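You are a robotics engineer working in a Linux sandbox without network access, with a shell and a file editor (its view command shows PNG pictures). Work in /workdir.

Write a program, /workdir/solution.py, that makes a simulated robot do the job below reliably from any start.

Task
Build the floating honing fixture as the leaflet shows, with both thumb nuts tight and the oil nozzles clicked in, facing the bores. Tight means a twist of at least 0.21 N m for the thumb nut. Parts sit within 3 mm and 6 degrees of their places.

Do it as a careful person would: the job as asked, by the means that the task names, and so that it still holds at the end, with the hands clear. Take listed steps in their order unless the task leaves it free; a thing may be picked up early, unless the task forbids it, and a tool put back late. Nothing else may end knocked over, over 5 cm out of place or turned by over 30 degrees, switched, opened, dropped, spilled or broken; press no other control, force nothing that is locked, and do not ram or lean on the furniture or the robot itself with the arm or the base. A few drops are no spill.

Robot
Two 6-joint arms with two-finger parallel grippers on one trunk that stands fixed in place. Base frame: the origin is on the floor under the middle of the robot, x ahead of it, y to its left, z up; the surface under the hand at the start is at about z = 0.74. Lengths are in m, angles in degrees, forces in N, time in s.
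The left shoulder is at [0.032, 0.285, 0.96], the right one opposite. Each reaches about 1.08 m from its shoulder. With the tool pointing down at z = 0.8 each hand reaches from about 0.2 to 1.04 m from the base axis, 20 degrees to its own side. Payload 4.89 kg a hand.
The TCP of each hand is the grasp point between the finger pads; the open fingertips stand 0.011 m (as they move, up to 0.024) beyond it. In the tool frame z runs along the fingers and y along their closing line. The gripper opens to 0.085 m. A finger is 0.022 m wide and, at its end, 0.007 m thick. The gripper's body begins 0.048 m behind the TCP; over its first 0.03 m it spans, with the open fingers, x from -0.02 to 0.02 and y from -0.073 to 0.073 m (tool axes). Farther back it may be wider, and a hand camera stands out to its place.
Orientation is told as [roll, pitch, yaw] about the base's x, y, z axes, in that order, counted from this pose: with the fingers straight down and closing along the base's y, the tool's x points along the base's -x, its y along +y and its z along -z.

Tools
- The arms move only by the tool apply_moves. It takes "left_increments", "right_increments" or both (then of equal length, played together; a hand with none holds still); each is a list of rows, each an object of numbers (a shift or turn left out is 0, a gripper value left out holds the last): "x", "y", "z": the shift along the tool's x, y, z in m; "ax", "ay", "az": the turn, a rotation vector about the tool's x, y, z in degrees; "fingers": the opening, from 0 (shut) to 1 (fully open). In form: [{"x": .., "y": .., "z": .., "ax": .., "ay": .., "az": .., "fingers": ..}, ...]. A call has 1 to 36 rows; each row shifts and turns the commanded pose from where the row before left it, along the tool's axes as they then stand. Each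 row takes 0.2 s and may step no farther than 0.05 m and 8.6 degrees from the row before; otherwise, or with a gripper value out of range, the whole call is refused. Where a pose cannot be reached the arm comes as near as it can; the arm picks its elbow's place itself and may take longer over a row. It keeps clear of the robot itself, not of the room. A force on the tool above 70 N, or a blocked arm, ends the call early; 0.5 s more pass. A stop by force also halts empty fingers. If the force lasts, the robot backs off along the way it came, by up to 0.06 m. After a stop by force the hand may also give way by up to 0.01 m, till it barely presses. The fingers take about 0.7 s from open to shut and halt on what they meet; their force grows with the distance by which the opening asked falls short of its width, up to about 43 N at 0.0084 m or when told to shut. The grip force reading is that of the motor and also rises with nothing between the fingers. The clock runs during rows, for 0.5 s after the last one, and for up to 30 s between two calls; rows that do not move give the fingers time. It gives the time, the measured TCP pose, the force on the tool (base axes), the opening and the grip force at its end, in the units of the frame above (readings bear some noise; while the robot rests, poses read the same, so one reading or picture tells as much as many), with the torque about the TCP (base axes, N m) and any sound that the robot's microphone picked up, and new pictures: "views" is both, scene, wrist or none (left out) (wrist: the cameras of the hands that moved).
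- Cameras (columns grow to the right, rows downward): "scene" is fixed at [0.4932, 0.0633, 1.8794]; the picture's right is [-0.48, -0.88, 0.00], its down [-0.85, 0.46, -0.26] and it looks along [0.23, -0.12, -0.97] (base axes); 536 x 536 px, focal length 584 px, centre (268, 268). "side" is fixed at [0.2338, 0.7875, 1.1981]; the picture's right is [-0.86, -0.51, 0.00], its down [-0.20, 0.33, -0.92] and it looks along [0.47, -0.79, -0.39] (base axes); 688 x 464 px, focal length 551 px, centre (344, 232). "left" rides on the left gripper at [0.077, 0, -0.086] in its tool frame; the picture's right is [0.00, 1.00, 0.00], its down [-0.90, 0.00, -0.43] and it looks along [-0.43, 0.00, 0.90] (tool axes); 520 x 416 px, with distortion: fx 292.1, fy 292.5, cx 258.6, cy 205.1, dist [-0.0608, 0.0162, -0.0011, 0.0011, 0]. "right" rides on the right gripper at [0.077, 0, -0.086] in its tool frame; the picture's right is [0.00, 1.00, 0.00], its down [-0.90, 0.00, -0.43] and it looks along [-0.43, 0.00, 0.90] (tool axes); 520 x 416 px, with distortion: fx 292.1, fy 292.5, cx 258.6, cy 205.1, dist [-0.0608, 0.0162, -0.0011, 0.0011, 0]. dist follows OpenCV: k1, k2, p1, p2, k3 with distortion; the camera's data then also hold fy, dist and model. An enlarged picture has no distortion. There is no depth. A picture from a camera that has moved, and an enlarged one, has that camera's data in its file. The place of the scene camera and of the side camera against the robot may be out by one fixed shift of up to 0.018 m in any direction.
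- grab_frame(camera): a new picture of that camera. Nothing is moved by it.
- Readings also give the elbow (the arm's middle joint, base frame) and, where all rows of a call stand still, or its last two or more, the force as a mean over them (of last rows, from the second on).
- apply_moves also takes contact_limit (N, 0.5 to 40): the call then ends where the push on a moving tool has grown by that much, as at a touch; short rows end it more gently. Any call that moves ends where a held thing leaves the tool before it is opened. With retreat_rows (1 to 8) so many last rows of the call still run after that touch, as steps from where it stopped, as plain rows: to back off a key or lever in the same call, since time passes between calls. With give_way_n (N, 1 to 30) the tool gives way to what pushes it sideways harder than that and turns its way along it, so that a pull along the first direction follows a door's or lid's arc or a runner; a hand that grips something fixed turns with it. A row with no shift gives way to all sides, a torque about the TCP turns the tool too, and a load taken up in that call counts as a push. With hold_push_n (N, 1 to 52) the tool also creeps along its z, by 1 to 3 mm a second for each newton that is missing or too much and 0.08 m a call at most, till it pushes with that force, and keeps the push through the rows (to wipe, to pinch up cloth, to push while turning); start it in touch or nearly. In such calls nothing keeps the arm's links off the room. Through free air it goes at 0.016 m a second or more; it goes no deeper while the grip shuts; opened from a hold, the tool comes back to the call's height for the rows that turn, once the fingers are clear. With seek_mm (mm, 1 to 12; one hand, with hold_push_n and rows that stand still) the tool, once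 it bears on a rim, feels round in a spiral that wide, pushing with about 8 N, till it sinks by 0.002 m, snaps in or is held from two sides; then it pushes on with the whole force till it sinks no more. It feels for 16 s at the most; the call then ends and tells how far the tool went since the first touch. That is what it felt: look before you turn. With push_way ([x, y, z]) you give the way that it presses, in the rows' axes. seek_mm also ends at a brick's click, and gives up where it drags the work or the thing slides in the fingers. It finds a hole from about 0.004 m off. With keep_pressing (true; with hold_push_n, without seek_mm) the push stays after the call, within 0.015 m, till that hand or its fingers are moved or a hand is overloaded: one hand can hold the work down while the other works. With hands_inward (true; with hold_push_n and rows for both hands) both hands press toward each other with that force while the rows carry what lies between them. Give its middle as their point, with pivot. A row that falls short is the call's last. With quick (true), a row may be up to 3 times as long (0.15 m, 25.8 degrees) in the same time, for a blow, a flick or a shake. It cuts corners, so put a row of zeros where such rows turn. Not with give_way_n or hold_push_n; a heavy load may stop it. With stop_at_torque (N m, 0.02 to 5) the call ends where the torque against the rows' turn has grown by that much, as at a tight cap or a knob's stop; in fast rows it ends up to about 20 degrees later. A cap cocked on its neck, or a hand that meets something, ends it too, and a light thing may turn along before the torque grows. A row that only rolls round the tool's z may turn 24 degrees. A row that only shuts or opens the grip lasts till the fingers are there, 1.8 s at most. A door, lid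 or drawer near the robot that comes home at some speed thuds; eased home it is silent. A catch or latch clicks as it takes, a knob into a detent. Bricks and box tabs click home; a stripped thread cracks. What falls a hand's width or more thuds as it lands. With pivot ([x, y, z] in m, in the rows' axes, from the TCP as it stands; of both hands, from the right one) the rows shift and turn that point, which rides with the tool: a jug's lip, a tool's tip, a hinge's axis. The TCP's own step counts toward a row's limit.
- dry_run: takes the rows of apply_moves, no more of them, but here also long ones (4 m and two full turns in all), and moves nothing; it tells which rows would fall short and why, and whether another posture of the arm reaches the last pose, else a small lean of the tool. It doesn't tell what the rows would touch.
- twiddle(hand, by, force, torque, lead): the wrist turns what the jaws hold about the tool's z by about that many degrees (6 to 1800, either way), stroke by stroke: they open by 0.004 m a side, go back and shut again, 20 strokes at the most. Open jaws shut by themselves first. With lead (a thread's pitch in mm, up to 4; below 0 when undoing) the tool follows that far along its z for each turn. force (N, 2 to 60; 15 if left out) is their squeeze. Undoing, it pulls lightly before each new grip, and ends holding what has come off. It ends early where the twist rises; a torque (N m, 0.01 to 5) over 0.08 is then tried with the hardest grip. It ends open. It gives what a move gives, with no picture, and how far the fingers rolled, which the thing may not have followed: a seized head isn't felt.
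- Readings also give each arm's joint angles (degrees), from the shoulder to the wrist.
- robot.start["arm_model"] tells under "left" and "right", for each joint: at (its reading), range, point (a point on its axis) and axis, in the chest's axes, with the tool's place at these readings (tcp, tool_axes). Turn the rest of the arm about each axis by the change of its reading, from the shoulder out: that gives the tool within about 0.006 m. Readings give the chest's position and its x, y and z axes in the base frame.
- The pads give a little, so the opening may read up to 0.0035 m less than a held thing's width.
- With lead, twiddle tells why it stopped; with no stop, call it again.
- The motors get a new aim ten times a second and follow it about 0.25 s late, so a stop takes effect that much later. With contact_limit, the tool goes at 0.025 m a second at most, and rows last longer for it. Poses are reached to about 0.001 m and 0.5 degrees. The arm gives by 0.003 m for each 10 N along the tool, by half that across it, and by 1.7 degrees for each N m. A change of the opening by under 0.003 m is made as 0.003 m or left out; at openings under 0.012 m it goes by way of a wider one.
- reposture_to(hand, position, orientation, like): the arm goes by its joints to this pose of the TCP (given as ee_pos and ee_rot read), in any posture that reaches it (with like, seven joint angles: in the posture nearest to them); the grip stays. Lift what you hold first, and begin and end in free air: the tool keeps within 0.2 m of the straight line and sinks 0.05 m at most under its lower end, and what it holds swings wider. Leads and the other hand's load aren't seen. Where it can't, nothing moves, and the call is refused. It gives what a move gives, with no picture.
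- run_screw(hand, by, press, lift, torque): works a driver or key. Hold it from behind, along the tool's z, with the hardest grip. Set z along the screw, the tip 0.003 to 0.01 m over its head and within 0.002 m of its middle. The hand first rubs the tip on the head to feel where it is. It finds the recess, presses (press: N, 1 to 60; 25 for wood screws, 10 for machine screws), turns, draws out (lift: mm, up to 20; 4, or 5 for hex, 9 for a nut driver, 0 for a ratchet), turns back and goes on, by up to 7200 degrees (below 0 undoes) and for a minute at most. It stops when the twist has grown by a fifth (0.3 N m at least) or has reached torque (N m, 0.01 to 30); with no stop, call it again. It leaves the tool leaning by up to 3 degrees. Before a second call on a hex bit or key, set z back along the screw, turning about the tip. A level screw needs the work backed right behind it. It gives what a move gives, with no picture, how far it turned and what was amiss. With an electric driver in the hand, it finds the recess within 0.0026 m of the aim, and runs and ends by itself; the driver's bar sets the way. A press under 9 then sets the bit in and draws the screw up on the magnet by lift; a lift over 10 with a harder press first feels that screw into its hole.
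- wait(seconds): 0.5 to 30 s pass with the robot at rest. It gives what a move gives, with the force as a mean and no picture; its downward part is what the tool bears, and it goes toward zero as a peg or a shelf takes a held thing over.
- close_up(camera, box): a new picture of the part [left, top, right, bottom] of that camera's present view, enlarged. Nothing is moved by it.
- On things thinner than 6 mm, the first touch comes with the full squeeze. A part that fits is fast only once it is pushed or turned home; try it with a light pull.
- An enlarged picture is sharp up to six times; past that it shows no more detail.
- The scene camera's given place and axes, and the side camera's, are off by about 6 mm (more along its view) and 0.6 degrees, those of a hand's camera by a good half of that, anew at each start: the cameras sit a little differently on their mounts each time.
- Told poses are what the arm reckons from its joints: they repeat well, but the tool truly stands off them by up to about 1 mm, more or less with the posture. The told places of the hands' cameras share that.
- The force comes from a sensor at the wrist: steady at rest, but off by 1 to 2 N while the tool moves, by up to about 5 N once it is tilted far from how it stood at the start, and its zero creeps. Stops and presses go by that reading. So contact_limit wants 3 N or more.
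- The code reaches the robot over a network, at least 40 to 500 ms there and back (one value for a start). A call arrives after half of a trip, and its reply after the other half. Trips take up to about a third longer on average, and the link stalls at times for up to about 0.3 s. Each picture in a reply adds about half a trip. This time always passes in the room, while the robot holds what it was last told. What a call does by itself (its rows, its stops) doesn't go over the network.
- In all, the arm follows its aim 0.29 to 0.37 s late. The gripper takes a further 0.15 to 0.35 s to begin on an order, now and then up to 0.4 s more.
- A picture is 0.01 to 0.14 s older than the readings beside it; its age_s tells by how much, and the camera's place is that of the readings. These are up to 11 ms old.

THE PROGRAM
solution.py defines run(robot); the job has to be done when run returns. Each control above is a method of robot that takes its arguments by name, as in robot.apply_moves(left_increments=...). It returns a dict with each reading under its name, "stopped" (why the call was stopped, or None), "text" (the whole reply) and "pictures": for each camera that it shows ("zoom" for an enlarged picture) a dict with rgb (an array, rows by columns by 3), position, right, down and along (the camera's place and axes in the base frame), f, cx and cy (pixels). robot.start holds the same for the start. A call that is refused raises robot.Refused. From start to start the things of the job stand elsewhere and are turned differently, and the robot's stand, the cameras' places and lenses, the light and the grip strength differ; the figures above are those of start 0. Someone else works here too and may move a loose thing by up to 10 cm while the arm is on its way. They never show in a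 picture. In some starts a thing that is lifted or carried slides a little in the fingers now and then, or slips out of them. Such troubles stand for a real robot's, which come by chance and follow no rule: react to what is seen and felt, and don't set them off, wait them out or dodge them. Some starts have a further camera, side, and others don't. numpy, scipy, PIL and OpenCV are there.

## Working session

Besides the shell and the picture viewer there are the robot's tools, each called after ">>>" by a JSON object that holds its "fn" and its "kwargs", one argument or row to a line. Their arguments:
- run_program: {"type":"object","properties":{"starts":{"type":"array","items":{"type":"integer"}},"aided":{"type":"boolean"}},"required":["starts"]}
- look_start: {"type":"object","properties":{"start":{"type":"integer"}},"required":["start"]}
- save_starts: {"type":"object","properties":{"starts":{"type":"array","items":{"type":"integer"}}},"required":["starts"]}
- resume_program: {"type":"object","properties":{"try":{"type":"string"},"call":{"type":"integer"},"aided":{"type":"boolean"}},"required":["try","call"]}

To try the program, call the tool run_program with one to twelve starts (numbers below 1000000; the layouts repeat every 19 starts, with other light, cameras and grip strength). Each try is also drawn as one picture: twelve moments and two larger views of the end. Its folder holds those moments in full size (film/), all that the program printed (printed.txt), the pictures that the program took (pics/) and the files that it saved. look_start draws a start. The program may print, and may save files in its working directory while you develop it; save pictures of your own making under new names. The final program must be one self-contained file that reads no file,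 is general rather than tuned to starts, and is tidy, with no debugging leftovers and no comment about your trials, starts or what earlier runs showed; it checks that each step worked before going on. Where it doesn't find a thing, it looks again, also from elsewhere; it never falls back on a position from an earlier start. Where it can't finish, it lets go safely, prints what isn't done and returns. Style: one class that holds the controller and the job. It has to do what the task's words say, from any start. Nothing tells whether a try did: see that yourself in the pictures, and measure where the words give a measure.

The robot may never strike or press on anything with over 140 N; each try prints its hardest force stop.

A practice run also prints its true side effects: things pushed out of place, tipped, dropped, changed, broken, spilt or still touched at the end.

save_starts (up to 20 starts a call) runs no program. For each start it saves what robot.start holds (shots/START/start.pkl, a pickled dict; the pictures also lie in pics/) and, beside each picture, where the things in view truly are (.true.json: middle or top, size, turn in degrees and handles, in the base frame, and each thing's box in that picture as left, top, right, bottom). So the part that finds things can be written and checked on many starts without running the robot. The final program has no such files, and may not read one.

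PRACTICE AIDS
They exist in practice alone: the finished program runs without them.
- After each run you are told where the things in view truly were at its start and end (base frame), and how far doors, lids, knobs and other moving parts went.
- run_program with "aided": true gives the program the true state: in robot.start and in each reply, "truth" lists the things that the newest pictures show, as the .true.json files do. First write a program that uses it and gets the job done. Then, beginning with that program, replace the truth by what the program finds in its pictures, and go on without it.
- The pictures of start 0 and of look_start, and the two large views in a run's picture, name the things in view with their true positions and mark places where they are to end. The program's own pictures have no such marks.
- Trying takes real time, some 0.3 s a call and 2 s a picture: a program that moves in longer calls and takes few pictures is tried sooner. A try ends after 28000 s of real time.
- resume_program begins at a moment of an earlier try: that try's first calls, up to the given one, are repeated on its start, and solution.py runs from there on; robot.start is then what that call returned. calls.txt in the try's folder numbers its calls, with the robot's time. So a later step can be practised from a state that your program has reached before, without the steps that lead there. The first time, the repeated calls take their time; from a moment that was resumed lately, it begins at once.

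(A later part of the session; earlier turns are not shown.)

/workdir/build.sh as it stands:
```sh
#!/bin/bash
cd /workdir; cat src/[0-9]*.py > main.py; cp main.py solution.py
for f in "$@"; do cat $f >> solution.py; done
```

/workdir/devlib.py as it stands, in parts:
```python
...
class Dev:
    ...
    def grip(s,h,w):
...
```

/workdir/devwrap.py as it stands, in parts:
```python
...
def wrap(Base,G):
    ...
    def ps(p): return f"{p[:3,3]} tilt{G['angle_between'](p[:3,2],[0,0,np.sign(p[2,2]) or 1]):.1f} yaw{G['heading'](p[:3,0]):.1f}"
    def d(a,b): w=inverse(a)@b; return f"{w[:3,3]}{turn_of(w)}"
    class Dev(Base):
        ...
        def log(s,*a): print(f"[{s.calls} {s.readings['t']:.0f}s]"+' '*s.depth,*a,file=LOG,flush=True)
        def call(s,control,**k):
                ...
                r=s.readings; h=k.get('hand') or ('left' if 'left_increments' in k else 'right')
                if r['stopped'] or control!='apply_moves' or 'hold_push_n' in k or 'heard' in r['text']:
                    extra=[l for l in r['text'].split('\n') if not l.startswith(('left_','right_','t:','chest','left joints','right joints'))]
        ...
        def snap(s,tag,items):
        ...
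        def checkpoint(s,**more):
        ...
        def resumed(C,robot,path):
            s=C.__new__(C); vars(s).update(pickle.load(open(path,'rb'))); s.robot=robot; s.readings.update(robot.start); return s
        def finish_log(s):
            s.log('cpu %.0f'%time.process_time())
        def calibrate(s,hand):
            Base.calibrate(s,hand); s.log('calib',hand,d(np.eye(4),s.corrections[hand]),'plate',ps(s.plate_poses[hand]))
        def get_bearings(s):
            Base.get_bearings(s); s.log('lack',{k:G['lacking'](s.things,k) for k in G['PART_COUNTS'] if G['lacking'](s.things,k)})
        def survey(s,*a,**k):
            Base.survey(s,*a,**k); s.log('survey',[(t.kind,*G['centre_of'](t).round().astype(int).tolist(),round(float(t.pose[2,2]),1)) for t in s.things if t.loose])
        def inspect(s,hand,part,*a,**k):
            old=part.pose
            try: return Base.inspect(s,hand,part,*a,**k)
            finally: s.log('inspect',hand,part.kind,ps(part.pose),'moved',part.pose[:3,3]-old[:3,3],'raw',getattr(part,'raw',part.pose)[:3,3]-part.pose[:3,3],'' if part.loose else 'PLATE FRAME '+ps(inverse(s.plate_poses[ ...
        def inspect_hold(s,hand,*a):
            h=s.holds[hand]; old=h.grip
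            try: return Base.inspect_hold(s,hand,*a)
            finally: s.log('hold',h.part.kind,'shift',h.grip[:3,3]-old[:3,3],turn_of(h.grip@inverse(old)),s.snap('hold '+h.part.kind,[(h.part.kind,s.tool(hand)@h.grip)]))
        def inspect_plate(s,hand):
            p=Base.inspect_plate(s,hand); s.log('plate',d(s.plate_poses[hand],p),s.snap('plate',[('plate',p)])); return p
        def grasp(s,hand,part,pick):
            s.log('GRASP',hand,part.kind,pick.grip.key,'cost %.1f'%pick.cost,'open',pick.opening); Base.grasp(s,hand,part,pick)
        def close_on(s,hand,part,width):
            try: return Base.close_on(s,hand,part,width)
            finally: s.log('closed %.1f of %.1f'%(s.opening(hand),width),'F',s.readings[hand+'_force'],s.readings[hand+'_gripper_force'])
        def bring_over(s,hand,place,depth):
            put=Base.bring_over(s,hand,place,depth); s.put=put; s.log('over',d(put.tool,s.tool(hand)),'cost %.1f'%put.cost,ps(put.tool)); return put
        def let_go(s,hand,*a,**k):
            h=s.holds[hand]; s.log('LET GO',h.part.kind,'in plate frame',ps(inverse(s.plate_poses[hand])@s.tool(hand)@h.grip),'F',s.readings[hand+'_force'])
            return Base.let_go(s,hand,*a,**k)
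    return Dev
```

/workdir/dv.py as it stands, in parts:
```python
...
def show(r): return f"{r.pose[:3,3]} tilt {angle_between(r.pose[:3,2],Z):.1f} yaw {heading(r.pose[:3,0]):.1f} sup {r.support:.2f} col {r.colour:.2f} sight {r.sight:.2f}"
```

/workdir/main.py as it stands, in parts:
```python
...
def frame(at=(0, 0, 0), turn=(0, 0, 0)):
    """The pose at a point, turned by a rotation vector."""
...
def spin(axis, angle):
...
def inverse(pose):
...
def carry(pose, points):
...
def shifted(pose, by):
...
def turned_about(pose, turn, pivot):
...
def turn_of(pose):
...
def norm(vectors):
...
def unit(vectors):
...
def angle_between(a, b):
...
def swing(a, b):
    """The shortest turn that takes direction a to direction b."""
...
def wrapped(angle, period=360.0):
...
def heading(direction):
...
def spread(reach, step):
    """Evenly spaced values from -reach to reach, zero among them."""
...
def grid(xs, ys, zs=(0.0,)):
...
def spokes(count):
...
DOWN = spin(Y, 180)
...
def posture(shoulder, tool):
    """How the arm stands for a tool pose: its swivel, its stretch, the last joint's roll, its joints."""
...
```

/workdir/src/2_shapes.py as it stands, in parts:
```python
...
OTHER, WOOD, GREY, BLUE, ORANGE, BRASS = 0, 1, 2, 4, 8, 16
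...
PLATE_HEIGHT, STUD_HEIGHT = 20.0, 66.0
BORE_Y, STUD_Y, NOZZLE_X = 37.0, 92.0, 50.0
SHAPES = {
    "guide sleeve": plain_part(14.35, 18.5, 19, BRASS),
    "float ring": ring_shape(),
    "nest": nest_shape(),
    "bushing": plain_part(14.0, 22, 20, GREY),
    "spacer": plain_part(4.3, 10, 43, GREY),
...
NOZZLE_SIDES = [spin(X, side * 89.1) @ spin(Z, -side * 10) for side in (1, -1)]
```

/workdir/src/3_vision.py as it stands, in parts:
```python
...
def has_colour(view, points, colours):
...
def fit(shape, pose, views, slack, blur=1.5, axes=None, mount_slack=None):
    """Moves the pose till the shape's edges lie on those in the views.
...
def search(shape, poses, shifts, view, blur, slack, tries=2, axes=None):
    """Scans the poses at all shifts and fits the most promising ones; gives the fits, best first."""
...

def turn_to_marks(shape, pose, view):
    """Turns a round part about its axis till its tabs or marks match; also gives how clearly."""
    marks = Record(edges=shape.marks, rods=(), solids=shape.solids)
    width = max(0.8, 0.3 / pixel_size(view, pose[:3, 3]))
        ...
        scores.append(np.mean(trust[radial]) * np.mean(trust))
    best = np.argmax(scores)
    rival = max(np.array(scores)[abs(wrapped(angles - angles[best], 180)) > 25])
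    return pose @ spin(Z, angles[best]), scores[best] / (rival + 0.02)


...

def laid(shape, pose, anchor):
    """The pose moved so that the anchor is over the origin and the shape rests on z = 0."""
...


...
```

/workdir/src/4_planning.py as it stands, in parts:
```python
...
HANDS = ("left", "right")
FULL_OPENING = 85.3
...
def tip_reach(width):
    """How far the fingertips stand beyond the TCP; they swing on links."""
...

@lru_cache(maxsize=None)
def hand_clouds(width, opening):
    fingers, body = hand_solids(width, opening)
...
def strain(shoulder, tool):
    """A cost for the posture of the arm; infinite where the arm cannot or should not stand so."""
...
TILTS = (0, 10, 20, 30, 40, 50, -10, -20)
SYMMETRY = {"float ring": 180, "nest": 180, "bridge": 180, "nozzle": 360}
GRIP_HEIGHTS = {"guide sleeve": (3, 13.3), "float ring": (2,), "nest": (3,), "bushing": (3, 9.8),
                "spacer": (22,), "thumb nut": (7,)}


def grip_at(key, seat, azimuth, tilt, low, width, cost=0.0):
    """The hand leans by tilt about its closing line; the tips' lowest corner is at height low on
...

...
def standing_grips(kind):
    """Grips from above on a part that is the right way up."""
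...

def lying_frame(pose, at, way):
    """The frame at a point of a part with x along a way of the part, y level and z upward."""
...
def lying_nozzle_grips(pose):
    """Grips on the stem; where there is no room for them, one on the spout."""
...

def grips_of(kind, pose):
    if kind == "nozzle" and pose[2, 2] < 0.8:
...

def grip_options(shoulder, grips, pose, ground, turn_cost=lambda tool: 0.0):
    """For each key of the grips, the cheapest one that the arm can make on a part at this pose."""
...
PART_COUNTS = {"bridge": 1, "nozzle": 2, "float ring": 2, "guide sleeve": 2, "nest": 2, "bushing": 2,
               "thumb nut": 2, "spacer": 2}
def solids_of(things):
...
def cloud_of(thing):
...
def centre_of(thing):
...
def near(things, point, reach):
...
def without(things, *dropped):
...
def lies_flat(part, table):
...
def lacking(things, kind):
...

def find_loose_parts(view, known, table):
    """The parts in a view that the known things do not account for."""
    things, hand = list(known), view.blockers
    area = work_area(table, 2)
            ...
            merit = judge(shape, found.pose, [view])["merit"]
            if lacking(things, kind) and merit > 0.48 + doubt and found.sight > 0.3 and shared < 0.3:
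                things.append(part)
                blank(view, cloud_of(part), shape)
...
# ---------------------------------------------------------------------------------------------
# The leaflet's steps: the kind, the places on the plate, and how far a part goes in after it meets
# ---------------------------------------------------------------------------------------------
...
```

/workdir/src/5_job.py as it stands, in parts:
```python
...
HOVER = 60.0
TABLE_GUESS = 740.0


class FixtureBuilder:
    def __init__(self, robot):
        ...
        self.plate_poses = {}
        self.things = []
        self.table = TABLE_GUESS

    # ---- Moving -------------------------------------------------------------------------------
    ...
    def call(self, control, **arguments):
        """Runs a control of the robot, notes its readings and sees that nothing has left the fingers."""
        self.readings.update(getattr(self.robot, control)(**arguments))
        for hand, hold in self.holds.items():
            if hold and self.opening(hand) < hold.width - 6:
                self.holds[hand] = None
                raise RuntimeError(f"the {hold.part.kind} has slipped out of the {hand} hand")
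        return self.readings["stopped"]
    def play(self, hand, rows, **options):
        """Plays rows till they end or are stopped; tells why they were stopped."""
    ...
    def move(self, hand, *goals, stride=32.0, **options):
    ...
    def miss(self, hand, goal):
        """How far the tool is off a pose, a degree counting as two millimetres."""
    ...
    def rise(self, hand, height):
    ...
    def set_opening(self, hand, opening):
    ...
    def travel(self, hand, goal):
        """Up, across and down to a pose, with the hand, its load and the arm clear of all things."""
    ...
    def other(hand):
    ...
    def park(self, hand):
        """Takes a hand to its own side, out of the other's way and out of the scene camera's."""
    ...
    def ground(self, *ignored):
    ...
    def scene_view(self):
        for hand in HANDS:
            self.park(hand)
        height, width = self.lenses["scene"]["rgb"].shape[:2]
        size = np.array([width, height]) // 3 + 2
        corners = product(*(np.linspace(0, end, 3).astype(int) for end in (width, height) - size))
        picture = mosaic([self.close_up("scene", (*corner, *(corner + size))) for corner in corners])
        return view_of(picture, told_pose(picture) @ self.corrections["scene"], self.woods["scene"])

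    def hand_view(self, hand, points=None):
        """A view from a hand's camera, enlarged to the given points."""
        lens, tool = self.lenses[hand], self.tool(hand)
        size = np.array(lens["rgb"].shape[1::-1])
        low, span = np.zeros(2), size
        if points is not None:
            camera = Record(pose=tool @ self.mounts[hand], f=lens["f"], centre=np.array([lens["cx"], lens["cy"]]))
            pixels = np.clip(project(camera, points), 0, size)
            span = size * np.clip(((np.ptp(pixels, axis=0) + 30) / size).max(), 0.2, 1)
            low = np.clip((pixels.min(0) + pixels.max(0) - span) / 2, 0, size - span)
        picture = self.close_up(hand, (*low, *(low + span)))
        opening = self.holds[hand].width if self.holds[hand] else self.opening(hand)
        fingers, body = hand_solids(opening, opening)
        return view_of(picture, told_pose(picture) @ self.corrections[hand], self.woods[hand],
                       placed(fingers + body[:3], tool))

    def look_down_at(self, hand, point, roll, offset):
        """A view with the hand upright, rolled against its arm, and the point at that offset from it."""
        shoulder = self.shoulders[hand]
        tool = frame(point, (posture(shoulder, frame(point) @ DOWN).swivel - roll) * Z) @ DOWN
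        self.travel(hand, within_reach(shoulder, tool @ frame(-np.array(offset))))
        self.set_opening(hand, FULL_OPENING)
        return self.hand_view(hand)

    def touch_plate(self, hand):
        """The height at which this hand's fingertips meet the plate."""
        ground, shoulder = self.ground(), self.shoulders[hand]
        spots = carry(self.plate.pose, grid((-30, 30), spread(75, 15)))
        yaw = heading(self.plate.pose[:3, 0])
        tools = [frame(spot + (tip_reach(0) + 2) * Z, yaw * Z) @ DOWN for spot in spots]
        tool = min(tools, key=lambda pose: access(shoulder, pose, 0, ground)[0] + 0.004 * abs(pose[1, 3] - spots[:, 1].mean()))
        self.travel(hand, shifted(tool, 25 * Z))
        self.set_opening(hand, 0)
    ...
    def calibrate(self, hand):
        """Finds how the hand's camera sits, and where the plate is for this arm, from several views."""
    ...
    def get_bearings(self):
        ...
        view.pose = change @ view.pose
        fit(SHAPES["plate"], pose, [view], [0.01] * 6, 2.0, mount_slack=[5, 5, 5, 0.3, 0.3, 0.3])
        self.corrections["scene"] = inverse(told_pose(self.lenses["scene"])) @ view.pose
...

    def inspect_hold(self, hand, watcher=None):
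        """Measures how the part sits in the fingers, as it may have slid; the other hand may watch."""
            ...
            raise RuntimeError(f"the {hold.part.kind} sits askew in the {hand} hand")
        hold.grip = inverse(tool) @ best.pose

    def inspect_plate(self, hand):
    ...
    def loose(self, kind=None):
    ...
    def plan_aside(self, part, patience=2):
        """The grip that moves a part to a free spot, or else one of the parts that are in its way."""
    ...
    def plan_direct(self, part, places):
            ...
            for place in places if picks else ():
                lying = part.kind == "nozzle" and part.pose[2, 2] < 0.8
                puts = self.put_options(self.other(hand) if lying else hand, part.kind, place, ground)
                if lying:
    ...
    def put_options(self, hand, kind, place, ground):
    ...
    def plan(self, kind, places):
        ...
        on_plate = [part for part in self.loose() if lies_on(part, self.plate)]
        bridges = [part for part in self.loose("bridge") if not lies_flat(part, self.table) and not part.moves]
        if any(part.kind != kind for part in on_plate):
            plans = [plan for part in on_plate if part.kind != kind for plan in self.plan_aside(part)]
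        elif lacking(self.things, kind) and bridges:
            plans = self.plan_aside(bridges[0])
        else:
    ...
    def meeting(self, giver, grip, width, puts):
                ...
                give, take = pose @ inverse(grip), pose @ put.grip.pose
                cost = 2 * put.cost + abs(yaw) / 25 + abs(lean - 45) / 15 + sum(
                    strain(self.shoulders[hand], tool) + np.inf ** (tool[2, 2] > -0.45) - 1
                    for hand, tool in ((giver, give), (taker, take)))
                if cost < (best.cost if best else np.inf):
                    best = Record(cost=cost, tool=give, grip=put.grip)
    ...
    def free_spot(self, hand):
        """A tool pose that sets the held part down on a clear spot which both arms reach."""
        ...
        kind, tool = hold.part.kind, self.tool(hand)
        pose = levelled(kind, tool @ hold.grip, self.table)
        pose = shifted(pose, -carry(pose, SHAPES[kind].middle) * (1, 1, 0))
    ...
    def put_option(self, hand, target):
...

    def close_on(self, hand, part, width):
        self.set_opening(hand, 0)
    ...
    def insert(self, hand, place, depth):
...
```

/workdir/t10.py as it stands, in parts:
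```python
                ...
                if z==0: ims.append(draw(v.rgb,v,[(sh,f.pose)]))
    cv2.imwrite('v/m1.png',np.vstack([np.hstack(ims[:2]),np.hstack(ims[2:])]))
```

```bash
cd /workdir && python3 - <<'E'
def sub(path,a,b,count=1):
    s=open(path).read(); assert a in s,(path,a); open(path,'w').write(s.replace(a,b,count))
def between(path,a,b,new):
    s=open(path).read(); i=s.index(a); j=s.index(b,i) if b else len(s); open(path,'w').write(s[:i]+new+s[j:])
P='src/4_planning.py'; J='src/5_job.py'; V='src/3_vision.py'
# ---- grips
between(P,'def grip_at(','@lru_cache(maxsize=None)\ndef standing_grips','''def grip_at(key, seat, azimuth, tilt, low, width, cost=0.0, up=None):
    """The hand leans by tilt about its closing line; the tips' lowest corner is at height low on
    the seat's z axis, or as far beside it as centres the pads. up is the way of the part that is
    to point upward when it is set down, if it is not to be set down as it lay."""
    tool, side = spin(Y, 180 + tilt), 1 if tilt >= 0 else -1
    corner = carry(tool, (-11 * side, 0, tip_reach(width))) - side * 11 * max(0, 1 - abs(tilt) / 45) * X
    pose = seat @ spin(Z, azimuth) @ shifted(tool, low * Z - corner)
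    return Record(key=key, pose=pose, width=width, up=up, cost=cost + abs(tilt) / 15 + (tilt / 30) ** 2 + (tilt < 0))


''')
between(P,'def grips_of(','def grip_options','''def tumbled_grips(kind, pose):
    """Grips on a round part that has fallen over. The steep ones bring it a quarter turn nearer to
    upright; the others, which cost more, only shift it."""
    shape, width = SHAPES[kind], 2 * SHAPES[kind].radius
    if pose[2, 2] < -0.7:
        seat, azimuths = frame(shape.height * Z, 180 * X), range(0, 360, 15)
        grips = [grip_at((tilt, azimuth), seat, azimuth, tilt, 2, width, 20) for azimuth, tilt in product(azimuths, TILTS)]
        return grips + [grip_at(("turn", tilt, azimuth), seat, azimuth, tilt, 2, width,
                                up=np.sign(tilt) * (seat @ spin(Z, azimuth))[:3, 0])
                        for azimuth, tilt in product(azimuths, (50, -40))]
    seat = lying_frame(pose, shape.middle, Z)
    grips = [grip_at((tilt, end), seat, end, tilt, -min(8, shape.radius - 2), width, 20)
             for end, tilt in product((0, 180), TILTS)]
    seat = spin(Z, heading(pose[2, :3])) @ frame(-max(0, 15.5 - shape.radius) * X)
    return grips + [grip_at(("turn", tilt), seat, end, tilt, max(2, shape.height / 2 - 9), width, up=Z)
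                    for end, tilt in ((0, 50), (180, -40))]


def grips_of(kind, pose):
    if upright(pose) or kind == "bridge":
        return standing_grips(kind)
    return lying_nozzle_grips(pose) if kind == "nozzle" else tumbled_grips(kind, pose)


''')
sub(P,'def lying_frame(','''def upright(pose):
    return pose[2, 2] > 0.7


def lying_frame(''')
between(P,'def find_loose_parts','    things, hand = list(known)','''def find_loose_parts(view, known, table, doubts=()):
    """The parts in a view that the known things do not account for. doubts are earlier finds that a
    closer look did not bear out; what has twice been doubted is passed over."""
''')
sub(P,'''            if lacking(things, kind) and merit > 0.48 + doubt and found.sight > 0.3 and shared < 0.3:
''','''            doubted = sum(old.kind == kind and norm(centre_of(old) - centre_of(part)) < 10 for old in doubts)
            if lacking(things, kind) and merit > 0.48 + doubt and found.sight > 0.3 and shared < 0.3 and doubted < 2:
''')
between(P,"# The leaflet's steps",None,'''# The leaflet's steps. depth: how far a part goes in after it meets the work. rest: how far above
# its seat it may come to rest when it has gone in.
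# ---------------------------------------------------------------------------------------------


def step_of(kind, x, y, z, depth, rest=3.0, yaw=0):
    places = [frame((x, side, z), yaw * Z) for side in sorted({y, -y})]
    return Record(kind=kind, places=places, depth=depth, rest=rest)


STEPS = (
    step_of("guide sleeve", 0, BORE_Y, -12, 12),
    step_of("float ring", 0, BORE_Y, 0, 7),
    step_of("nest", 0, BORE_Y, 12, 4),
    step_of("bushing", 0, BORE_Y, 22, 8),
    step_of("spacer", 0, STUD_Y, 0, STUD_HEIGHT, 5.0),
    step_of("bridge", 0, 0, 43, STUD_HEIGHT - 43),
    step_of("thumb nut", 0, STUD_Y, 55, STUD_HEIGHT - 55, 9.3),
    step_of("nozzle", NOZZLE_X, BORE_Y, -10, 10, 7.7, 180),
)


def twins(kind, pose):
    """The poses in which a part looks as it does in this one."""
    return [pose @ spin(Z, turn) for turn in range(0, 360, SYMMETRY.get(kind, 15))]


def levelled(kind, pose, height, up=None):
    """The part as it would lie on a flat top at that height: with the least turn, or that way up."""
    shape, now = SHAPES[kind], pose[2, :3]
    if up is None:
        ups = [side[2, :3] for side in NOZZLE_SIDES] if kind == "nozzle" else [Z, -Z, unit(now * (1, 1, 0))]
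        up = max(ups, key=now.dot)
    pose = turned_about(pose, swing(pose[:3, :3] @ up, Z), carry(pose, shape.middle))
    return shifted(pose, (height - carry(pose, shape.cloud)[:, 2].min()) * Z)


def turned_to_match(kind, pose, view):
    """The pose, turned about the part's axis as its tabs, marks or spout show."""
    shape, eye = SHAPES[kind], carry(inverse(pose), view.pose[:3, 3])
    if kind == "nozzle" and eye[2] > 92 + 2 * abs(eye[1]):
        return turn_to_spout(pose, view)
    if kind in ("float ring", "nest") and upright(pose):
        return fit(shape, turn_to_marks(shape, pose, view), [view], [1, 1, 0.5, 1, 1, 3], 0.6).pose
    return frame(pose[:3, 3], swing(Z, pose[:3, 2])) if upright(pose) and kind not in SYMMETRY else pose
''')
between(V,'def turn_to_marks','    marks = Record','''def turn_to_marks(shape, pose, view):
    """Turns a round part about its axis till its tabs or marks match."""
''')
between(V,'    best = np.argmax(scores)\n    rival','def laid','''    return pose @ spin(Z, angles[np.argmax(scores)])


def turn_to_spout(pose, view):
    """Turns a nozzle, seen from beyond its head, till its spout matches."""
    angles = spread(40, 0.5)
    shares = np.array([has_colour(view, carry(pose @ spin(Z, angle), SHAPES["nozzle"].spout), ORANGE).mean()
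                       for angle in angles])
    return pose @ spin(Z, np.median(angles[shares >= 0.85 * shares.max()]))


''')
# ---- job
sub(J,'TABLE_GUESS = 740.0\n','TABLE_GUESS = 740.0\nNUT_TORQUE, NUT_PITCH = 0.3, 1.25\nTRIES = 7\n')
sub(J,'        self.things = []\n','        self.things = []\n        self.doubts = []\n')
between(J,'        self.readings.update(getattr(self.robot, control)','        for hand, hold in self.holds.items():','''        try:
            self.readings.update(getattr(self.robot, control)(**arguments))
        except self.robot.Refused as refusal:
            raise RuntimeError(f"{control} was refused: {refusal}") from refusal
''')
sub(J,'''        fit(SHAPES["plate"], pose, [view], [0.01] * 6''','''        fit(SHAPES["plate"], pose, [view], [0.01] * 6''')
between(J,'''        for hand in HANDS:
            self.calibrate(hand)''','    def inspect_hold','''        for hand in HANDS:
            self.calibrate(hand)
        self.look_around()

    def survey(self):
        view = self.scene_view()
        self.things = [thing for thing in self.things if not thing.loose]
        self.things += find_loose_parts(view, self.things, self.table, self.doubts)
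        self.look_around()

    def covers(self):
        """The bridge, if it lies on top of something that it may hide."""
        return [part for part in self.loose("bridge") if not lies_flat(part, self.table) and not part.moves]

    def look_around(self):
        """Looks with the hands' cameras for the parts that the scene camera does not show."""
        for hand, (x, y) in product(HANDS, ((780, 60), (780, 330), (620, 480), (520, 160))):
            if any(lacking(self.things, kind) for kind in PART_COUNTS) and not self.covers():
                view = self.look_down_at(hand, (x, np.sign(self.shoulders[hand][1]) * y, self.table), 0, (10, 0, 220))
                self.things += find_loose_parts(view, self.things, self.table)

    def part_view(self, hand, part):
        reach = SHAPES[part.kind].extent + 8
        view = self.hand_view(hand, np.vstack([centre_of(part) + reach * spokes(8), cloud_of(part)[::7]]))
        view.blockers += solids_of(near(without(self.things, part), centre_of(part), 60))
        return view

    def inspect(self, hand, part):
        """Measures a loose part closely with the hand's camera."""
        shape, view = SHAPES[part.kind], self.part_view(hand, part)
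        lowest = cloud_of(part)[:, 2].min()
        turns, lifts = (0,), (0,)
        if part.kind in ("bridge", "nozzle") or lowest > self.table + 3:
            lifts = [lift for lift in spread(15, 3) if lowest + lift > self.table - 4]
        if not upright(part.pose):
            turns = (0, -4, 4)
        poses = [turned_about(part.pose, turn * Z, centre_of(part)) for turn in turns]
        fits = search(shape, poses, grid(spread(14, 2), spread(14, 2), lifts), view, 2.0, [3, 3, 4, 6, 6, 6])
        if not fits or fits[0].merit < 0.45:
            self.doubts.append(Record(kind=part.kind, pose=part.pose))
            raise RuntimeError(f"the {part.kind} is not where it was seen")
        part.pose = fits[0].pose
        flat = fit(shape, levelled(part.kind, part.pose, self.table), [view], [3, 3, 0.05, 0.05, 0.05, 2], 2.5, np.eye(4))
        if lies_flat(part, self.table) or flat.merit > fits[0].merit - 0.12:
            part.pose = levelled(part.kind, turned_to_match(part.kind, flat.pose, view), self.table)
        else:
            part.pose = turned_to_match(part.kind, part.pose, view)

    def inspect_seat(self, hand, part, place):
        """Sees that a part, which has just been let go, sits at its place."""
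        shape, seat = SHAPES[part.kind], self.plate_poses[hand] @ place
        part.pose = seat
        view = self.part_view(hand, part)
        found = fit(shape, seat, [view], [2, 2, 1.5, 2, 2, 1], 2.0)
        part.pose = turned_to_match(part.kind, found.pose, view)
        way = inverse(seat) @ part.pose
        turn = wrapped(heading(way[:3, 0]), SYMMETRY.get(part.kind, 1))
        if found.merit < 0.45 or norm(way[:3, 3] * (1, 1, 0.8)) > 2.8 or np.hypot(turn, angle_between(way[:3, 2], Z)) > 5:
            raise RuntimeError(f"the {part.kind} does not sit right")
        part.pose, part.loose, part.place = self.plate.pose @ place, False, place

''')
sub(J,'''        hold.grip = inverse(tool) @ best.pose
''','''        hold.grip = inverse(tool) @ (turned_to_match("nozzle", best.pose, view) if hold.part.kind == "nozzle" else best.pose)
''')
sub(J,'''        bridges = [part for part in self.loose("bridge") if not lies_flat(part, self.table) and not part.moves]
''','')
sub(J,'''        elif lacking(self.things, kind) and bridges:
            plans = self.plan_aside(bridges[0])''','''        elif lacking(self.things, kind) and self.covers():
            plans = self.plan_aside(self.covers()[0])''')
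sub(J,'''                lying = part.kind == "nozzle" and part.pose[2, 2] < 0.8
''','''                lying = part.kind == "nozzle" and not upright(part.pose)
''')
sub(J,'''                cost = 2 * put.cost + abs(yaw) / 25 + abs(lean - 45) / 15 + sum(
                    strain(self.shoulders[hand], tool) + np.inf ** (tool[2, 2] > -0.45) - 1
                    for hand, tool in ((giver, give), (taker, take)))
                if cost < (best.cost if best else np.inf):''','''                cost = 2 * put.cost + abs(yaw) / 25 + abs(lean - 45) / 15
                cost += strain(self.shoulders[giver], give) + strain(self.shoulders[taker], take)
                if max(give[2, 2], take[2, 2]) < -0.45 and cost < (best.cost if best else np.inf):''')
sub(J,'pose = levelled(kind, tool @ hold.grip, self.table)','pose = levelled(kind, tool @ hold.grip, self.table, hold.up)')
between(J,'    def close_on(',None,'''    def close_on(self, hand, part, grip):
        opening = self.opening(hand)
        self.set_opening(hand, 0)
        if abs(self.opening(hand) + 1 - grip.width) > 4.5:
            self.set_opening(hand, opening)
            raise RuntimeError(f"the {hand} hand has missed the {part.kind}")
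        self.holds[hand] = Record(part=part, grip=inverse(self.tool(hand)) @ part.pose, width=grip.width, up=grip.up)

    def grasp(self, hand, part, pick):
        self.set_opening(hand, pick.opening)
        self.reach(hand, shifted(pick.tool, 35 * Z), within=1.0, stride=15)
        if self.move(hand, pick.tool, stride=4, contact_limit=6) and self.tool(hand)[2, 3] > pick.tool[2, 3] + 2:
            raise RuntimeError(f"the fingers met something beside the {part.kind}")
        self.close_on(hand, part, pick.grip)
        self.rise(hand, 25)

    def let_go(self, hand, opening, height=HOVER):
        hold, self.holds[hand] = self.holds[hand], None
        hold.part.pose = self.tool(hand) @ hold.grip
        self.set_opening(hand, opening)
        self.rise(hand, height)
        self.set_opening(hand, FULL_OPENING)

    def set_aside(self, hand):
        part, spot = self.holds[hand].part, self.free_spot(hand)
        self.travel(hand, shifted(spot.tool, 25 * Z))
        self.move(hand, shifted(spot.tool, -6 * Z), stride=3, contact_limit=4)
        self.let_go(hand, spot.opening)
        part.pose = levelled(part.kind, part.pose, self.table)
        part.moves += 1

    def fetch(self, kind, places):
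        """Ends with a part of this kind in a hand, gripped so that it can go to one of the places."""
        seen = None
        for _ in range(16):
            plan = self.plan(kind, places)
            hand, part, hover = plan.hand, plan.part, shifted(plan.pick.tool, HOVER * Z)
            if seen is not part or self.miss(hand, hover) > 30:
                self.travel(hand, hover)
                self.set_opening(hand, FULL_OPENING)
                self.inspect(hand, part)
                seen = part
                continue
            self.grasp(hand, part, plan.pick)
            if plan.place is not None:
                return hand, plan.place
            self.set_aside(hand)
            if part.kind == "bridge" and any(lacking(self.things, each) for each in PART_COUNTS):
                self.survey()
            seen = None
        raise RuntimeError(f"no good grip on the {kind} was found")

    def hand_over(self, giver, place):
        """Passes a nozzle, held by its stem, to the other hand, which takes it by the head."""
        taker, hold = self.other(giver), self.holds[giver]
        self.inspect_hold(giver)
        meeting = self.meeting(giver, hold.grip, hold.width, self.put_options(taker, "nozzle", place, self.ground()))
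        if not meeting:
            raise RuntimeError("the nozzle cannot be passed on as it is held")
        self.travel(giver, meeting.tool)
        self.travel(taker, self.tool(giver) @ hold.grip @ meeting.grip.pose @ frame(-55 * Z))
        self.set_opening(taker, FULL_OPENING)
        self.inspect_hold(giver, taker)
        hold.part.pose = self.tool(giver) @ hold.grip
        tool = hold.part.pose @ meeting.grip.pose
        self.set_opening(taker, 34)
        self.reach(taker, tool @ frame(-35 * Z), within=1.0, stride=10)
        self.reach(taker, tool, stride=4, contact_limit=6)
        self.close_on(taker, hold.part, meeting.grip)
        self.holds[giver], self.holds[taker].up = None, unit(Y + Z)
        self.set_opening(giver, 34)
        self.reach(giver, self.tool(giver) @ frame(-80 * Z), stride=15)
        return taker

    def lower_in(self, hand, step, place):
        """Lines the held part up over its place and lowers it as far as it goes by itself."""
        put = self.put_option(hand, self.plate_poses[hand] @ place)
        self.travel(hand, shifted(put.tool, (step.depth + 16) * Z))
        for _ in range(3):
            self.inspect_hold(hand)
            put = self.put_option(hand, self.inspect_plate(hand) @ place)
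            self.reach(hand, shifted(put.tool, (step.depth + 5) * Z), within=0.6, stride=8)
            self.move(hand, shifted(put.tool, -3.5 * Z), stride=2.5, contact_limit=9)
            if self.tool(hand)[2, 3] < put.tool[2, 3] + step.rest:
                return put
            self.reach(hand, shifted(put.tool, (step.depth + 16) * Z), stride=8)
        raise RuntimeError(f"the {step.kind} does not go in")

    def screw_down(self, hand):
        """Starts a nut on its stud and runs it down, till it has twice stood the twist."""
        self.play(hand, [{"az": 10.0}] * 9, hold_push_n=5)
        self.holds[hand], stops = None, 0
        for _ in range(8):
            stopped = self.call("twiddle", hand=hand, by=900, torque=NUT_TORQUE, lead=NUT_PITCH)
            stops = stops + 1 if "torque" in (stopped or "") else 0
            if stops == 2:
                self.rise(hand, HOVER)
                return
        raise RuntimeError("the thumb nut does not come tight")

    def click_in(self, hand, put):
        """Presses a nozzle, ever harder, till it is heard to take."""
        for force in (14, 19, 24, 30, 37, 44, 51, 51):
            self.play(hand, [{}] * 8, hold_push_n=force)
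            if "snap" in self.readings["text"] or "click" in self.readings["text"]:
                self.let_go(hand, put.opening, put.tool[2, 3] + HOVER - self.tool(hand)[2, 3])
                return
        raise RuntimeError("the nozzle does not click in")

    # ---- The job ------------------------------------------------------------------------------

    def open_places(self, step):
        taken = [thing.place for thing in self.things if thing.kind == step.kind and not thing.loose]
        return without(step.places, *taken)

    def fit_part(self, step):
        """Brings a part to one of the step's open places and makes it fast there."""
        hand, place = self.fetch(step.kind, self.open_places(step))
        part = self.holds[hand].part
        if step.kind == "nozzle" and not upright(part.pose):
            hand = self.hand_over(hand, place)
        put = self.lower_in(hand, step, place)
        if step.kind == "thumb nut":
            self.screw_down(hand)
        elif step.kind == "nozzle":
            self.click_in(hand, put)
        else:
            self.let_go(hand, put.opening)
        self.inspect_seat(hand, part, place)

    def clear_hands(self):
        """Draws the hands out of whatever they were at, sets down what they hold and parks them."""
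        for hand in sorted(HANDS, key=lambda each: bool(self.holds[each])):
            tool = self.tool(hand)
            if not self.holds[hand] and norm(tool[:3, 3] - self.tool(self.other(hand))[:3, 3]) < 150:
                self.reach(hand, tool @ frame(-60 * Z), stride=15)
            if self.holds[hand]:
                self.set_aside(hand)
            self.park(hand)
            self.set_opening(hand, FULL_OPENING)

    def persist(self, action, *arguments):
        """Does a step. After a mishap it clears the hands, looks at the table anew and tries again."""
        for attempt in range(TRIES):
            try:
                if attempt:
                    self.clear_hands()
                if attempt and action != self.get_bearings:
                    self.survey()
                return action(*arguments)
            except RuntimeError as mishap:
                print(f"Mishap: {mishap}.")
        raise RuntimeError("too many mishaps")

    def build(self):
        try:
            self.persist(self.get_bearings)
            for step in STEPS:
                while self.open_places(step):
                    self.persist(self.fit_part, step)
            print("The fixture is built.")
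        except RuntimeError:
            missing = [f"{len(self.open_places(step))} x {step.kind}" for step in STEPS if self.open_places(step)]
            print("Not fitted:", ", ".join(missing))
        self.clear_hands()


def run(robot):
    FixtureBuilder(robot).build()
''')
E
cat > tail_dev.py <<'E'

import sys,time,pickle,os,traceback; sys.path.insert(0,'/workdir')
from devwrap import wrap
def run(robot):
    Dev=wrap(FixtureBuilder,globals())
    job=Dev.resumed(robot,open('/workdir/resume.txt').read().strip()) if robot.start['t']>1 else Dev(robot)
    try: job.build()
    finally: job.finish_log()
E
python3 - <<'E'
s=open('/workdir/devwrap.py').read()
a=s.index("        def calibrate(s,hand):")
s=s[:a]+'''        def calibrate(s,hand):
            Base.calibrate(s,hand); s.log('calib',hand,d(np.eye(4),s.corrections[hand]),'plate',ps(s.plate_poses[hand]))
        def get_bearings(s):
            if getattr(s,'beared',0): return
            Base.get_bearings(s); s.beared=1; s.log('lack',{k:G['lacking'](s.things,k) for k in G['PART_COUNTS'] if G['lacking'](s.things,k)})
        def survey(s,*a,**k):
            Base.survey(s,*a,**k); s.log('survey',[(t.kind,*G['centre_of'](t).round().astype(int).tolist(),round(float(t.pose[2,2]),1)) for t in s.things if t.loose])
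        def inspect(s,hand,part,*a,**k):
            old=part.pose
            try: return Base.inspect(s,hand,part,*a,**k)
            finally: s.log('inspect',hand,part.kind,ps(part.pose),'moved',part.pose[:3,3]-old[:3,3],s.snap('see '+part.kind,[(part.kind,part.pose)]))
        def inspect_seat(s,hand,part,place):
            old=G['turned_to_match']; got=[]
            def spy(*a): got.append(old(*a)); return got[-1]
            G['turned_to_match']=spy
            try: return Base.inspect_seat(s,hand,part,place)
            finally:
                G['turned_to_match']=old
                if got: s.log('SEAT',hand,part.kind,ps(inverse(s.plate_poses[hand]@place)@got[0]),s.snap('seat '+part.kind,[(part.kind,got[0])]))
        def inspect_hold(s,hand,*a):
            h=s.holds[hand]; old=h.grip
            try: return Base.inspect_hold(s,hand,*a)
            finally: s.log('hold',h.part.kind,'shift',h.grip[:3,3]-old[:3,3],turn_of(h.grip@inverse(old)),s.snap('hold '+h.part.kind,[(h.part.kind,s.tool(hand)@h.grip)]))
        def inspect_plate(s,hand):
            p=Base.inspect_plate(s,hand); s.log('plate',d(s.plate_poses[hand],p),s.snap('plate',[('plate',p)])); return p
        def grasp(s,hand,part,pick):
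            s.log('GRASP',hand,part.kind,pick.grip.key,'cost %.1f'%pick.cost,'open',pick.opening); Base.grasp(s,hand,part,pick)
        def close_on(s,hand,part,grip):
            try: return Base.close_on(s,hand,part,grip)
            finally: s.log('closed %.1f of %.1f'%(s.opening(hand),grip.width),'F',s.readings[hand+'_force'],s.readings[hand+'_gripper_force'])
        def lower_in(s,hand,step,place):
            put=Base.lower_in(s,hand,step,place); s.log('IN',step.kind,'off',s.tool(hand)[:3,3]-put.tool[:3,3],'cost %.1f'%put.cost,ps(put.tool),'F',s.readings[hand+'_force']); return put
        def set_aside(s,hand):
            part=s.holds[hand].part; Base.set_aside(s,hand); s.log('ASIDE',part.kind,ps(part.pose))
        def fit_part(s,step):
            s.checkpoint()
            try: return Base.fit_part(s,step)
            except RuntimeError as e: s.log('!!!',e); raise
        def clear_hands(s):
            try: return Base.clear_hands(s)
            except RuntimeError as e: s.log('!!! clear',e); raise
    return Dev
'''
s=s.replace("s.readings.update(robot.start); return s","s.readings.update(robot.start)\n            for t in s.things:\n                if hasattr(t,'place'): t.place=[p for st in G['STEPS'] if st.kind==t.kind for p in st.places if np.allclose(p,t.place)][0]\n            return s")
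s=s.replace("if r['stopped'] or control","if r['stopped'] and 'changed by as much' not in r['stopped'] or control")
open('/workdir/devwrap.py','w').write(s)
E
./build.sh; python3 -c "import main"; cat t7.py | head -50
```

```text
from dv import *
from t3 import truth
import sys,glob
KIND={'bronze guide sleeve':'guide sleeve','brass float ring':'float ring','black nest':'nest','raw bushing':'bushing','spacer sleeve':'spacer','blue clamp bridge':'bridge','thumb nut':'thumb nut','oil nozzle':'nozzle'}
SH={'left':np.array([60,420,960.]),'right':np.array([60,-420,960.])}
def prep(s):
    m=mosaic(pickle.load(open(glob.glob(f'runs/00[67]_start{s}/log.pkl')[0],'rb')))
    w=wood_chroma(m['rgb']); v=view_of(m,told_pose(m),w)
    P=find_plate(v,740)[0].pose
    P=frame((*P[:2,3],758),Z*heading(P[:3,0]))
    fit(SHAPES['plate'],P,[v],[.01]*6,4,mount_slack=[15,15,15,.6,.6,.6])
    plate=Record(kind='plate',pose=P,loose=False)
    T=[plate]+find_surroundings(v,plate)
    return m,v,T+find_loose_parts(v,T,740)
if __name__=='__main__':
  W={}
  for s in range(19,38):
    t=time.time(); m,v,T=prep(s); G=truth(s); W[s]=T
    E=[]
    for p in T:
        if p.loose:
            C=np.array([x['centre'] for x in G if KIND[x['name']]==p.kind]+[(0,0,0)])*1000
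            c=centre_of(p); E.append((p.kind,(C-c)[np.argmin(norm(C-c))]))
    med=np.median([e for k,e in E],0)
    print(s,'%.1fs'%(time.time()-t),[t.kind for t in T if not t.loose][1:],'lack',{k:lacking(T,k) for k in PART_COUNTS if lacking(T,k)},med,[(k,(e-med).round()) for k,e in E if norm(e-med)>(15 if k=='nozzle' else 6)])
  pickle.dump(W,open('worlds.pkl','wb'))
```

```bash
cd /workdir && sed -i 's/P=frame((\*P\[:2,3\],758)/P=frame((*P[:2,3],760)/' t7.py && cat > sim.py <<'E'
"""Kinematic dry run of the plan on stored worlds."""
from dv import *
import main,sys,copy
from t3 import truth
from t7 import KIND
W=pickle.load(open('worlds.pkl','rb'))
class R:
    class Refused(Exception): pass
class Sim(FixtureBuilder):
    def __init__(s,things,start,verbose=False):
        s.robot=R; s.things=copy.deepcopy(things); s.plate=s.things[0]; s.table=s.plate.pose[2,3]-20; s.start=start
        s.shoulders={'left':np.array([60,420,960.]),'right':np.array([60,-420,960.])}
        if hasattr(Sim,'SH'): s.shoulders=Sim.SH
        s.tools={'left':frame((579,175,1104))@DOWN,'right':frame((494,-265,1097))@DOWN}; s.open=dict.fromkeys(HANDS,85.3)
        s.holds=dict.fromkeys(HANDS); s.doubts=[]; s.plate_poses={h:s.plate.pose for h in HANDS}; s.readings={'text':'snap','stopped':None}
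        s.seq=[]; s.rows=0; s.next_width=0; s.low=[]; s.verbose=verbose
    def tool(s,h): return s.tools[h].copy()
    def opening(s,h): return s.open[h]
    def call(s,control,**k):
        if control=='twiddle': return 'torque'
        h='left' if 'left_increments' in k else 'right'
        for r in k[h+'_increments']:
            s.rows+=1
            s.tools[h]=s.tools[h]@frame([1000*r.get(a,0) for a in 'xyz'],[r.get(a,0) for a in('ax','ay','az')])
            if 'fingers' in r: s.open[h]=max(r['fingers']*85.3,s.next_width)
            a=posture(s.shoulders[h],s.tools[h])
            if a.stretch>813 or abs(a.roll)>200: s.low.append((h,round(a.stretch),round(a.roll)))
    def close_on(s,hand,part,grip):
        s.next_width=grip.width; FixtureBuilder.close_on(s,hand,part,grip); s.next_width=0
    def get_bearings(s): pass
    def survey(s):
        G=truth(s.start)
        for x in G:
            k=KIND[x['name']]; c=np.array(x['centre'])*1000
            if lacking(s.things,k) and k in('float ring','guide sleeve') and not s.covers() and min([norm(centre_of(t)-c) for t in W[s.start] if t.kind==k]+[99])>20:
                s.things.append(Record(kind=k,pose=frame((*c[:2],s.table),(x['yaw']+90)*Z),loose=True,moves=0))
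    def inspect(s,h,p):
        if lies_flat(p,s.table): p.pose=levelled(p.kind,p.pose,s.table)
    def inspect_hold(s,*a): pass
    def inspect_plate(s,h): return s.plate.pose
    def inspect_seat(s,h,part,place): part.pose,part.loose,part.place=s.plate.pose@place,False,place; s.seq[-1]+='!'
    def grasp(s,h,part,pick):
        s.seq.append(f"{part.kind.split()[-1][:3]}{h[0].upper()}{pick.cost:.0f}")
        if s.verbose: print(part.kind,h,centre_of(part).round(),pick.grip.key,round(pick.cost,1))
        FixtureBuilder.grasp(s,h,part,pick)
    def persist(s,action,*a):
        try: return action(*a)
        except RuntimeError as e: s.seq.append('FAIL '+str(e)); raise
if __name__=='__main__':
    for st in [int(a) for a in sys.argv[1:] if a!='-v'] or range(19,38):
        t=time.time(); j=Sim(W[st],st,'-v' in sys.argv)
        import io,contextlib
        with contextlib.redirect_stdout(sys.stdout if j.verbose else io.StringIO()): j.build()
        print(st%19,'%.0fs'%(time.time()-t),'rows',j.rows,' '.join(j.seq),j.low[:3],flush=True)
E
python3 - <<'E'
import pickle,sys
sys.path.insert(0,'/workdir')
from main import *
ck=pickle.load(open('/workdir/runs/009_start14/ck41.pkl','rb')); print(ck['shoulders'])
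E
(python3 t7.py > t7.out 2>&1; python3 sim.py 19 20 21 22 23 24 25 26 27 28 > s1.out 2>&1 & python3 sim.py 29 30 31 32 33 34 35 36 37 > s2.out 2>&1; wait); cat t7.out | cut -c1-200; cat s1.out s2.out
```

```text
{'left': array([ 60.1, 420. , 960. ]), 'right': array([  60.1, -420. ,  960. ])}
19 6.3s ['leaflet', 'rest', 'holder'] lack {} [ 1.61 -7.2  -0.57] [('nest', array([6., 1., 0.]))]
20 6.7s ['leaflet', 'rest', 'holder'] lack {} [-3.85 -1.91 -0.5 ] []
21 7.3s ['leaflet', 'rest', 'holder'] lack {'float ring': 1, 'guide sleeve': 1} [10.75  2.97 -0.58] []
22 6.4s ['leaflet', 'rest', 'holder'] lack {} [-3.2  9.4 -0.6] []
23 6.6s ['leaflet', 'rest', 'holder'] lack {} [ 4.64  5.87 -0.49] [('bridge', array([ 0.,  2., -7.]))]
24 6.3s ['leaflet', 'rest', 'holder'] lack {} [-7.55  9.72 -0.67] [('bridge', array([  5.,   2., -13.]))]
25 7.9s ['leaflet', 'rest', 'holder'] lack {'float ring': 1} [-7.62 -3.86 -0.62] [('bridge', array([ 4., -1., -9.]))]
26 6.2s ['leaflet', 'rest', 'holder'] lack {} [ 1.7  -5.51 -0.64] [('bridge', array([  5.,   4., -15.]))]
27 7.0s ['leaflet', 'rest', 'holder'] lack {} [-14.42  -6.93  -0.67] [('bridge', array([  4.,  -0., -10.]))]
28 6.3s ['leaflet', 'rest', 'holder'] lack {} [ 8.51  9.78 -0.67] [('bridge', array([-2.,  0., -6.]))]
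29 7.1s ['leaflet', 'rest', 'holder'] lack {'float ring': 1, 'guide sleeve': 1} [ 9.44  4.3  -0.34] []
30 6.4s ['leaflet', 'rest', 'holder'] lack {} [-1.68  3.61 -0.53] []
31 6.3s ['leaflet', 'rest', 'holder'] lack {} [-0.37  1.12 -0.58] []
32 7.1s ['leaflet', 'rest', 'holder'] lack {} [-2.8   6.16 -0.67] []
33 6.8s ['leaflet', 'rest', 'holder'] lack {} [ 0.13 -9.29 -0.58] []
34 7.2s ['leaflet', 'rest', 'holder'] lack {} [11.71  7.71 -0.76] [('bridge', array([  1.,   3., -15.]))]
35 7.2s ['leaflet', 'rest', 'holder'] lack {} [-8.53 -4.17 -0.64] [('bridge', array([ 6., -2., -7.])), ('float ring', array([ 7., -3., -1.])), ('guide sleeve', array([7., 2., 0.])), ('nest', array([6.
36 7.1s ['leaflet', 'rest', 'holder'] lack {} [-11.42   3.46  -0.59] [('spacer', array([-7.,  0.,  0.]))]
37 6.4s ['leaflet', 'rest', 'holder'] lack {'float ring': 1, 'guide sleeve': 1} [-1.12  3.57 -0.69] [('bridge', array([  3.,  -1., -14.]))]
0 40s rows 1389 sleL1! sleL6 sleR1! rinR0! rinL0! nesL0! nesR5! busR0! busR2! spaR0 spaR0 spaL3! spaR3! briL0! nutR0! nutR0! nozR0 FAIL the nozzle cannot be put in as it is held []
1 39s rows 1645 sleR1! sleR1! rinR0! rinL3! nesL0! nesL0! busR0! busR4! spaR0 spaR3! spaR4 spaL3! briL2! nutR0! nutR0! nozR0! nozL19 nozL0! []
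2 36s rows 1581 briL0 sleL1! sleL3! rinL0! rinL6 rinL0! nesL0! nesL0! busL0! busL0! spaL0 spaR0 spaL3! spaL3! briL0! nutR0! nutR0 nutL0! nozR0! nozR0! []
3 22s rows 931 sleL1! sleL1! rinL0! rinL0! nesL0! nesL10 nesL0! busL2! busR5! spaR0 spaL0 spaL3! spaL3! FAIL no bridge can be gripped []
4 1s rows 28 FAIL no guide sleeve can be gripped []
5 5s rows 241 sleL1! sleL6! rinL0! FAIL no float ring can be gripped []
6 29s rows 1691 sleL1! sleR4 sleL1! briL0 rinL0! rinL0! nesL0! nesL0! busL2! busR1! spaR2 spaL3! spaL4 spaR3! briL0! nutL0! nutR0! nozR0! nozR2! []
7 27s rows 1423 sleL1! sleL1! rinL0! rinL0! nesL0! nesL0! busL0! busL2! spaL4 spaL3! spaL6! briL0! nutR0! nutR1 nutL0! nozR0! nozR5 nozR0! []
8 37s rows 1624 sleR1! sleL4! rinL0! rinL0! nesL0! nesL1! busL5! busR6 busR0! spaR0 spaR0 spaR3! spaL3! briL0! nutR0! nutR0 nutL0! nozR0! nozL0! []
9 29s rows 1377 sleR1! sleR4! rinL0! rinL4! nesL0! nesL4! busR0! busL0! spaR0 spaR0 spaL3! spaR3! briL0! nutR0! nutR0! nozR0! FAIL no nozzle can be gripped []
10 48s rows 1898 briL0 sleR1! sleR6 sleL1! rinL2! rinL2 rinR0! nesL0! nesL1! busR0! busR6 busL0! spaR0 spaR0 spaR3! spaL3! briR0! nutR0! nutR0! nozR0! nozL14 nozL0! []
Traceback (most recent call last):
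  File "/workdir/sim.py", line 53, in <module>
    with contextlib.redirect_stdout(sys.stdout if j.verbose else io.StringIO()): j.build()
                                                                                 ~~~~~~~^^
  File "/workdir/main.py", line 1676, in build
    self.clear_hands()
    ~~~~~~~~~~~~~~~~^^
  File "/workdir/main.py", line 1649, in clear_hands
    self.set_aside(hand)
    ~~~~~~~~~~~~~~^^^^^^
  File "/workdir/main.py", line 1536, in set_aside
    part, spot = self.holds[hand].part, self.free_spot(hand)
                                        ~~~~~~~~~~~~~~^^^^^^
  File "/workdir/main.py", line 1494, in free_spot
    raise RuntimeError("there is no free spot on the table")
RuntimeError: there is no free spot on the table
```

```bash
cd /workdir && sed -i 's/"spacer": (22,)/"spacer": (22, 30)/' src/4_planning.py && ./build.sh && python3 - <<'E'
import pickle
st=pickle.load(open('/workdir/shots/0/start.pkl','rb')); print(st['arm_model']['left']['range'], st['arm_model']['left']['at'])
E
grep -h "joints allow" -r runs/00[1-5]*/printed.txt | head -3
cat > t12.py <<'E'
from dv import *
import sys
W=pickle.load(open('worlds.pkl','rb'))
ims=[]
for s in map(int,sys.argv[1:]):
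    im=np.full((760,1240,3),255,np.uint8)
    def px(p): return np.column_stack([620-p[:,1],1230-p[:,0]]).round().astype(int)
    for t in sorted(W[s],key=lambda t:centre_of(t)[2]):
        c=cloud_of(t); col={'bridge':(200,80,0),'nozzle':(0,100,255),'float ring':(0,190,190),'guide sleeve':(0,90,140),'nest':(0,0,0),'bushing':(150,150,150),'spacer':(200,0,200),'thumb nut':(0,140,0)}.get(t.kind,(210,210,210))
        for u in px(c): cv2.circle(im,tuple(map(int,u)),1,col,-1)
    for y in (420,-420):
        for r in (926,1058): cv2.circle(im,(620-y,1230-60),r,(0,0,255),1)
    cv2.putText(im,str(s%19),(10,40),0,1.4,(0,0,0),2)
    ims.append(cv2.resize(im[:700],None,fx=.6,fy=.6,interpolation=cv2.INTER_AREA))
while len(ims)%2: ims.append(ims[0]*0)
cv2.imwrite('v/m1.png',np.vstack([np.hstack(ims[i:i+2]) for i in range(0,len(ims),2)]))
E
python3 t12.py 22 23 24 28 30 36
```

```text
[[-170.0, 170.0], [-95.0, 112.0], [0.0, 0.0], [2.0, 164.0], [-66.0, 273.0], [-170.0, 170.0], [-175.0, 175.0]] [11.75, 9.13, 0.0, 85.74, 94.9, 89.99, 11.73]
left joints allow a turn about the tool's z of: [160.0, -180.0]
left joints allow a turn about the tool's z of: [160.0, -180.0]
```

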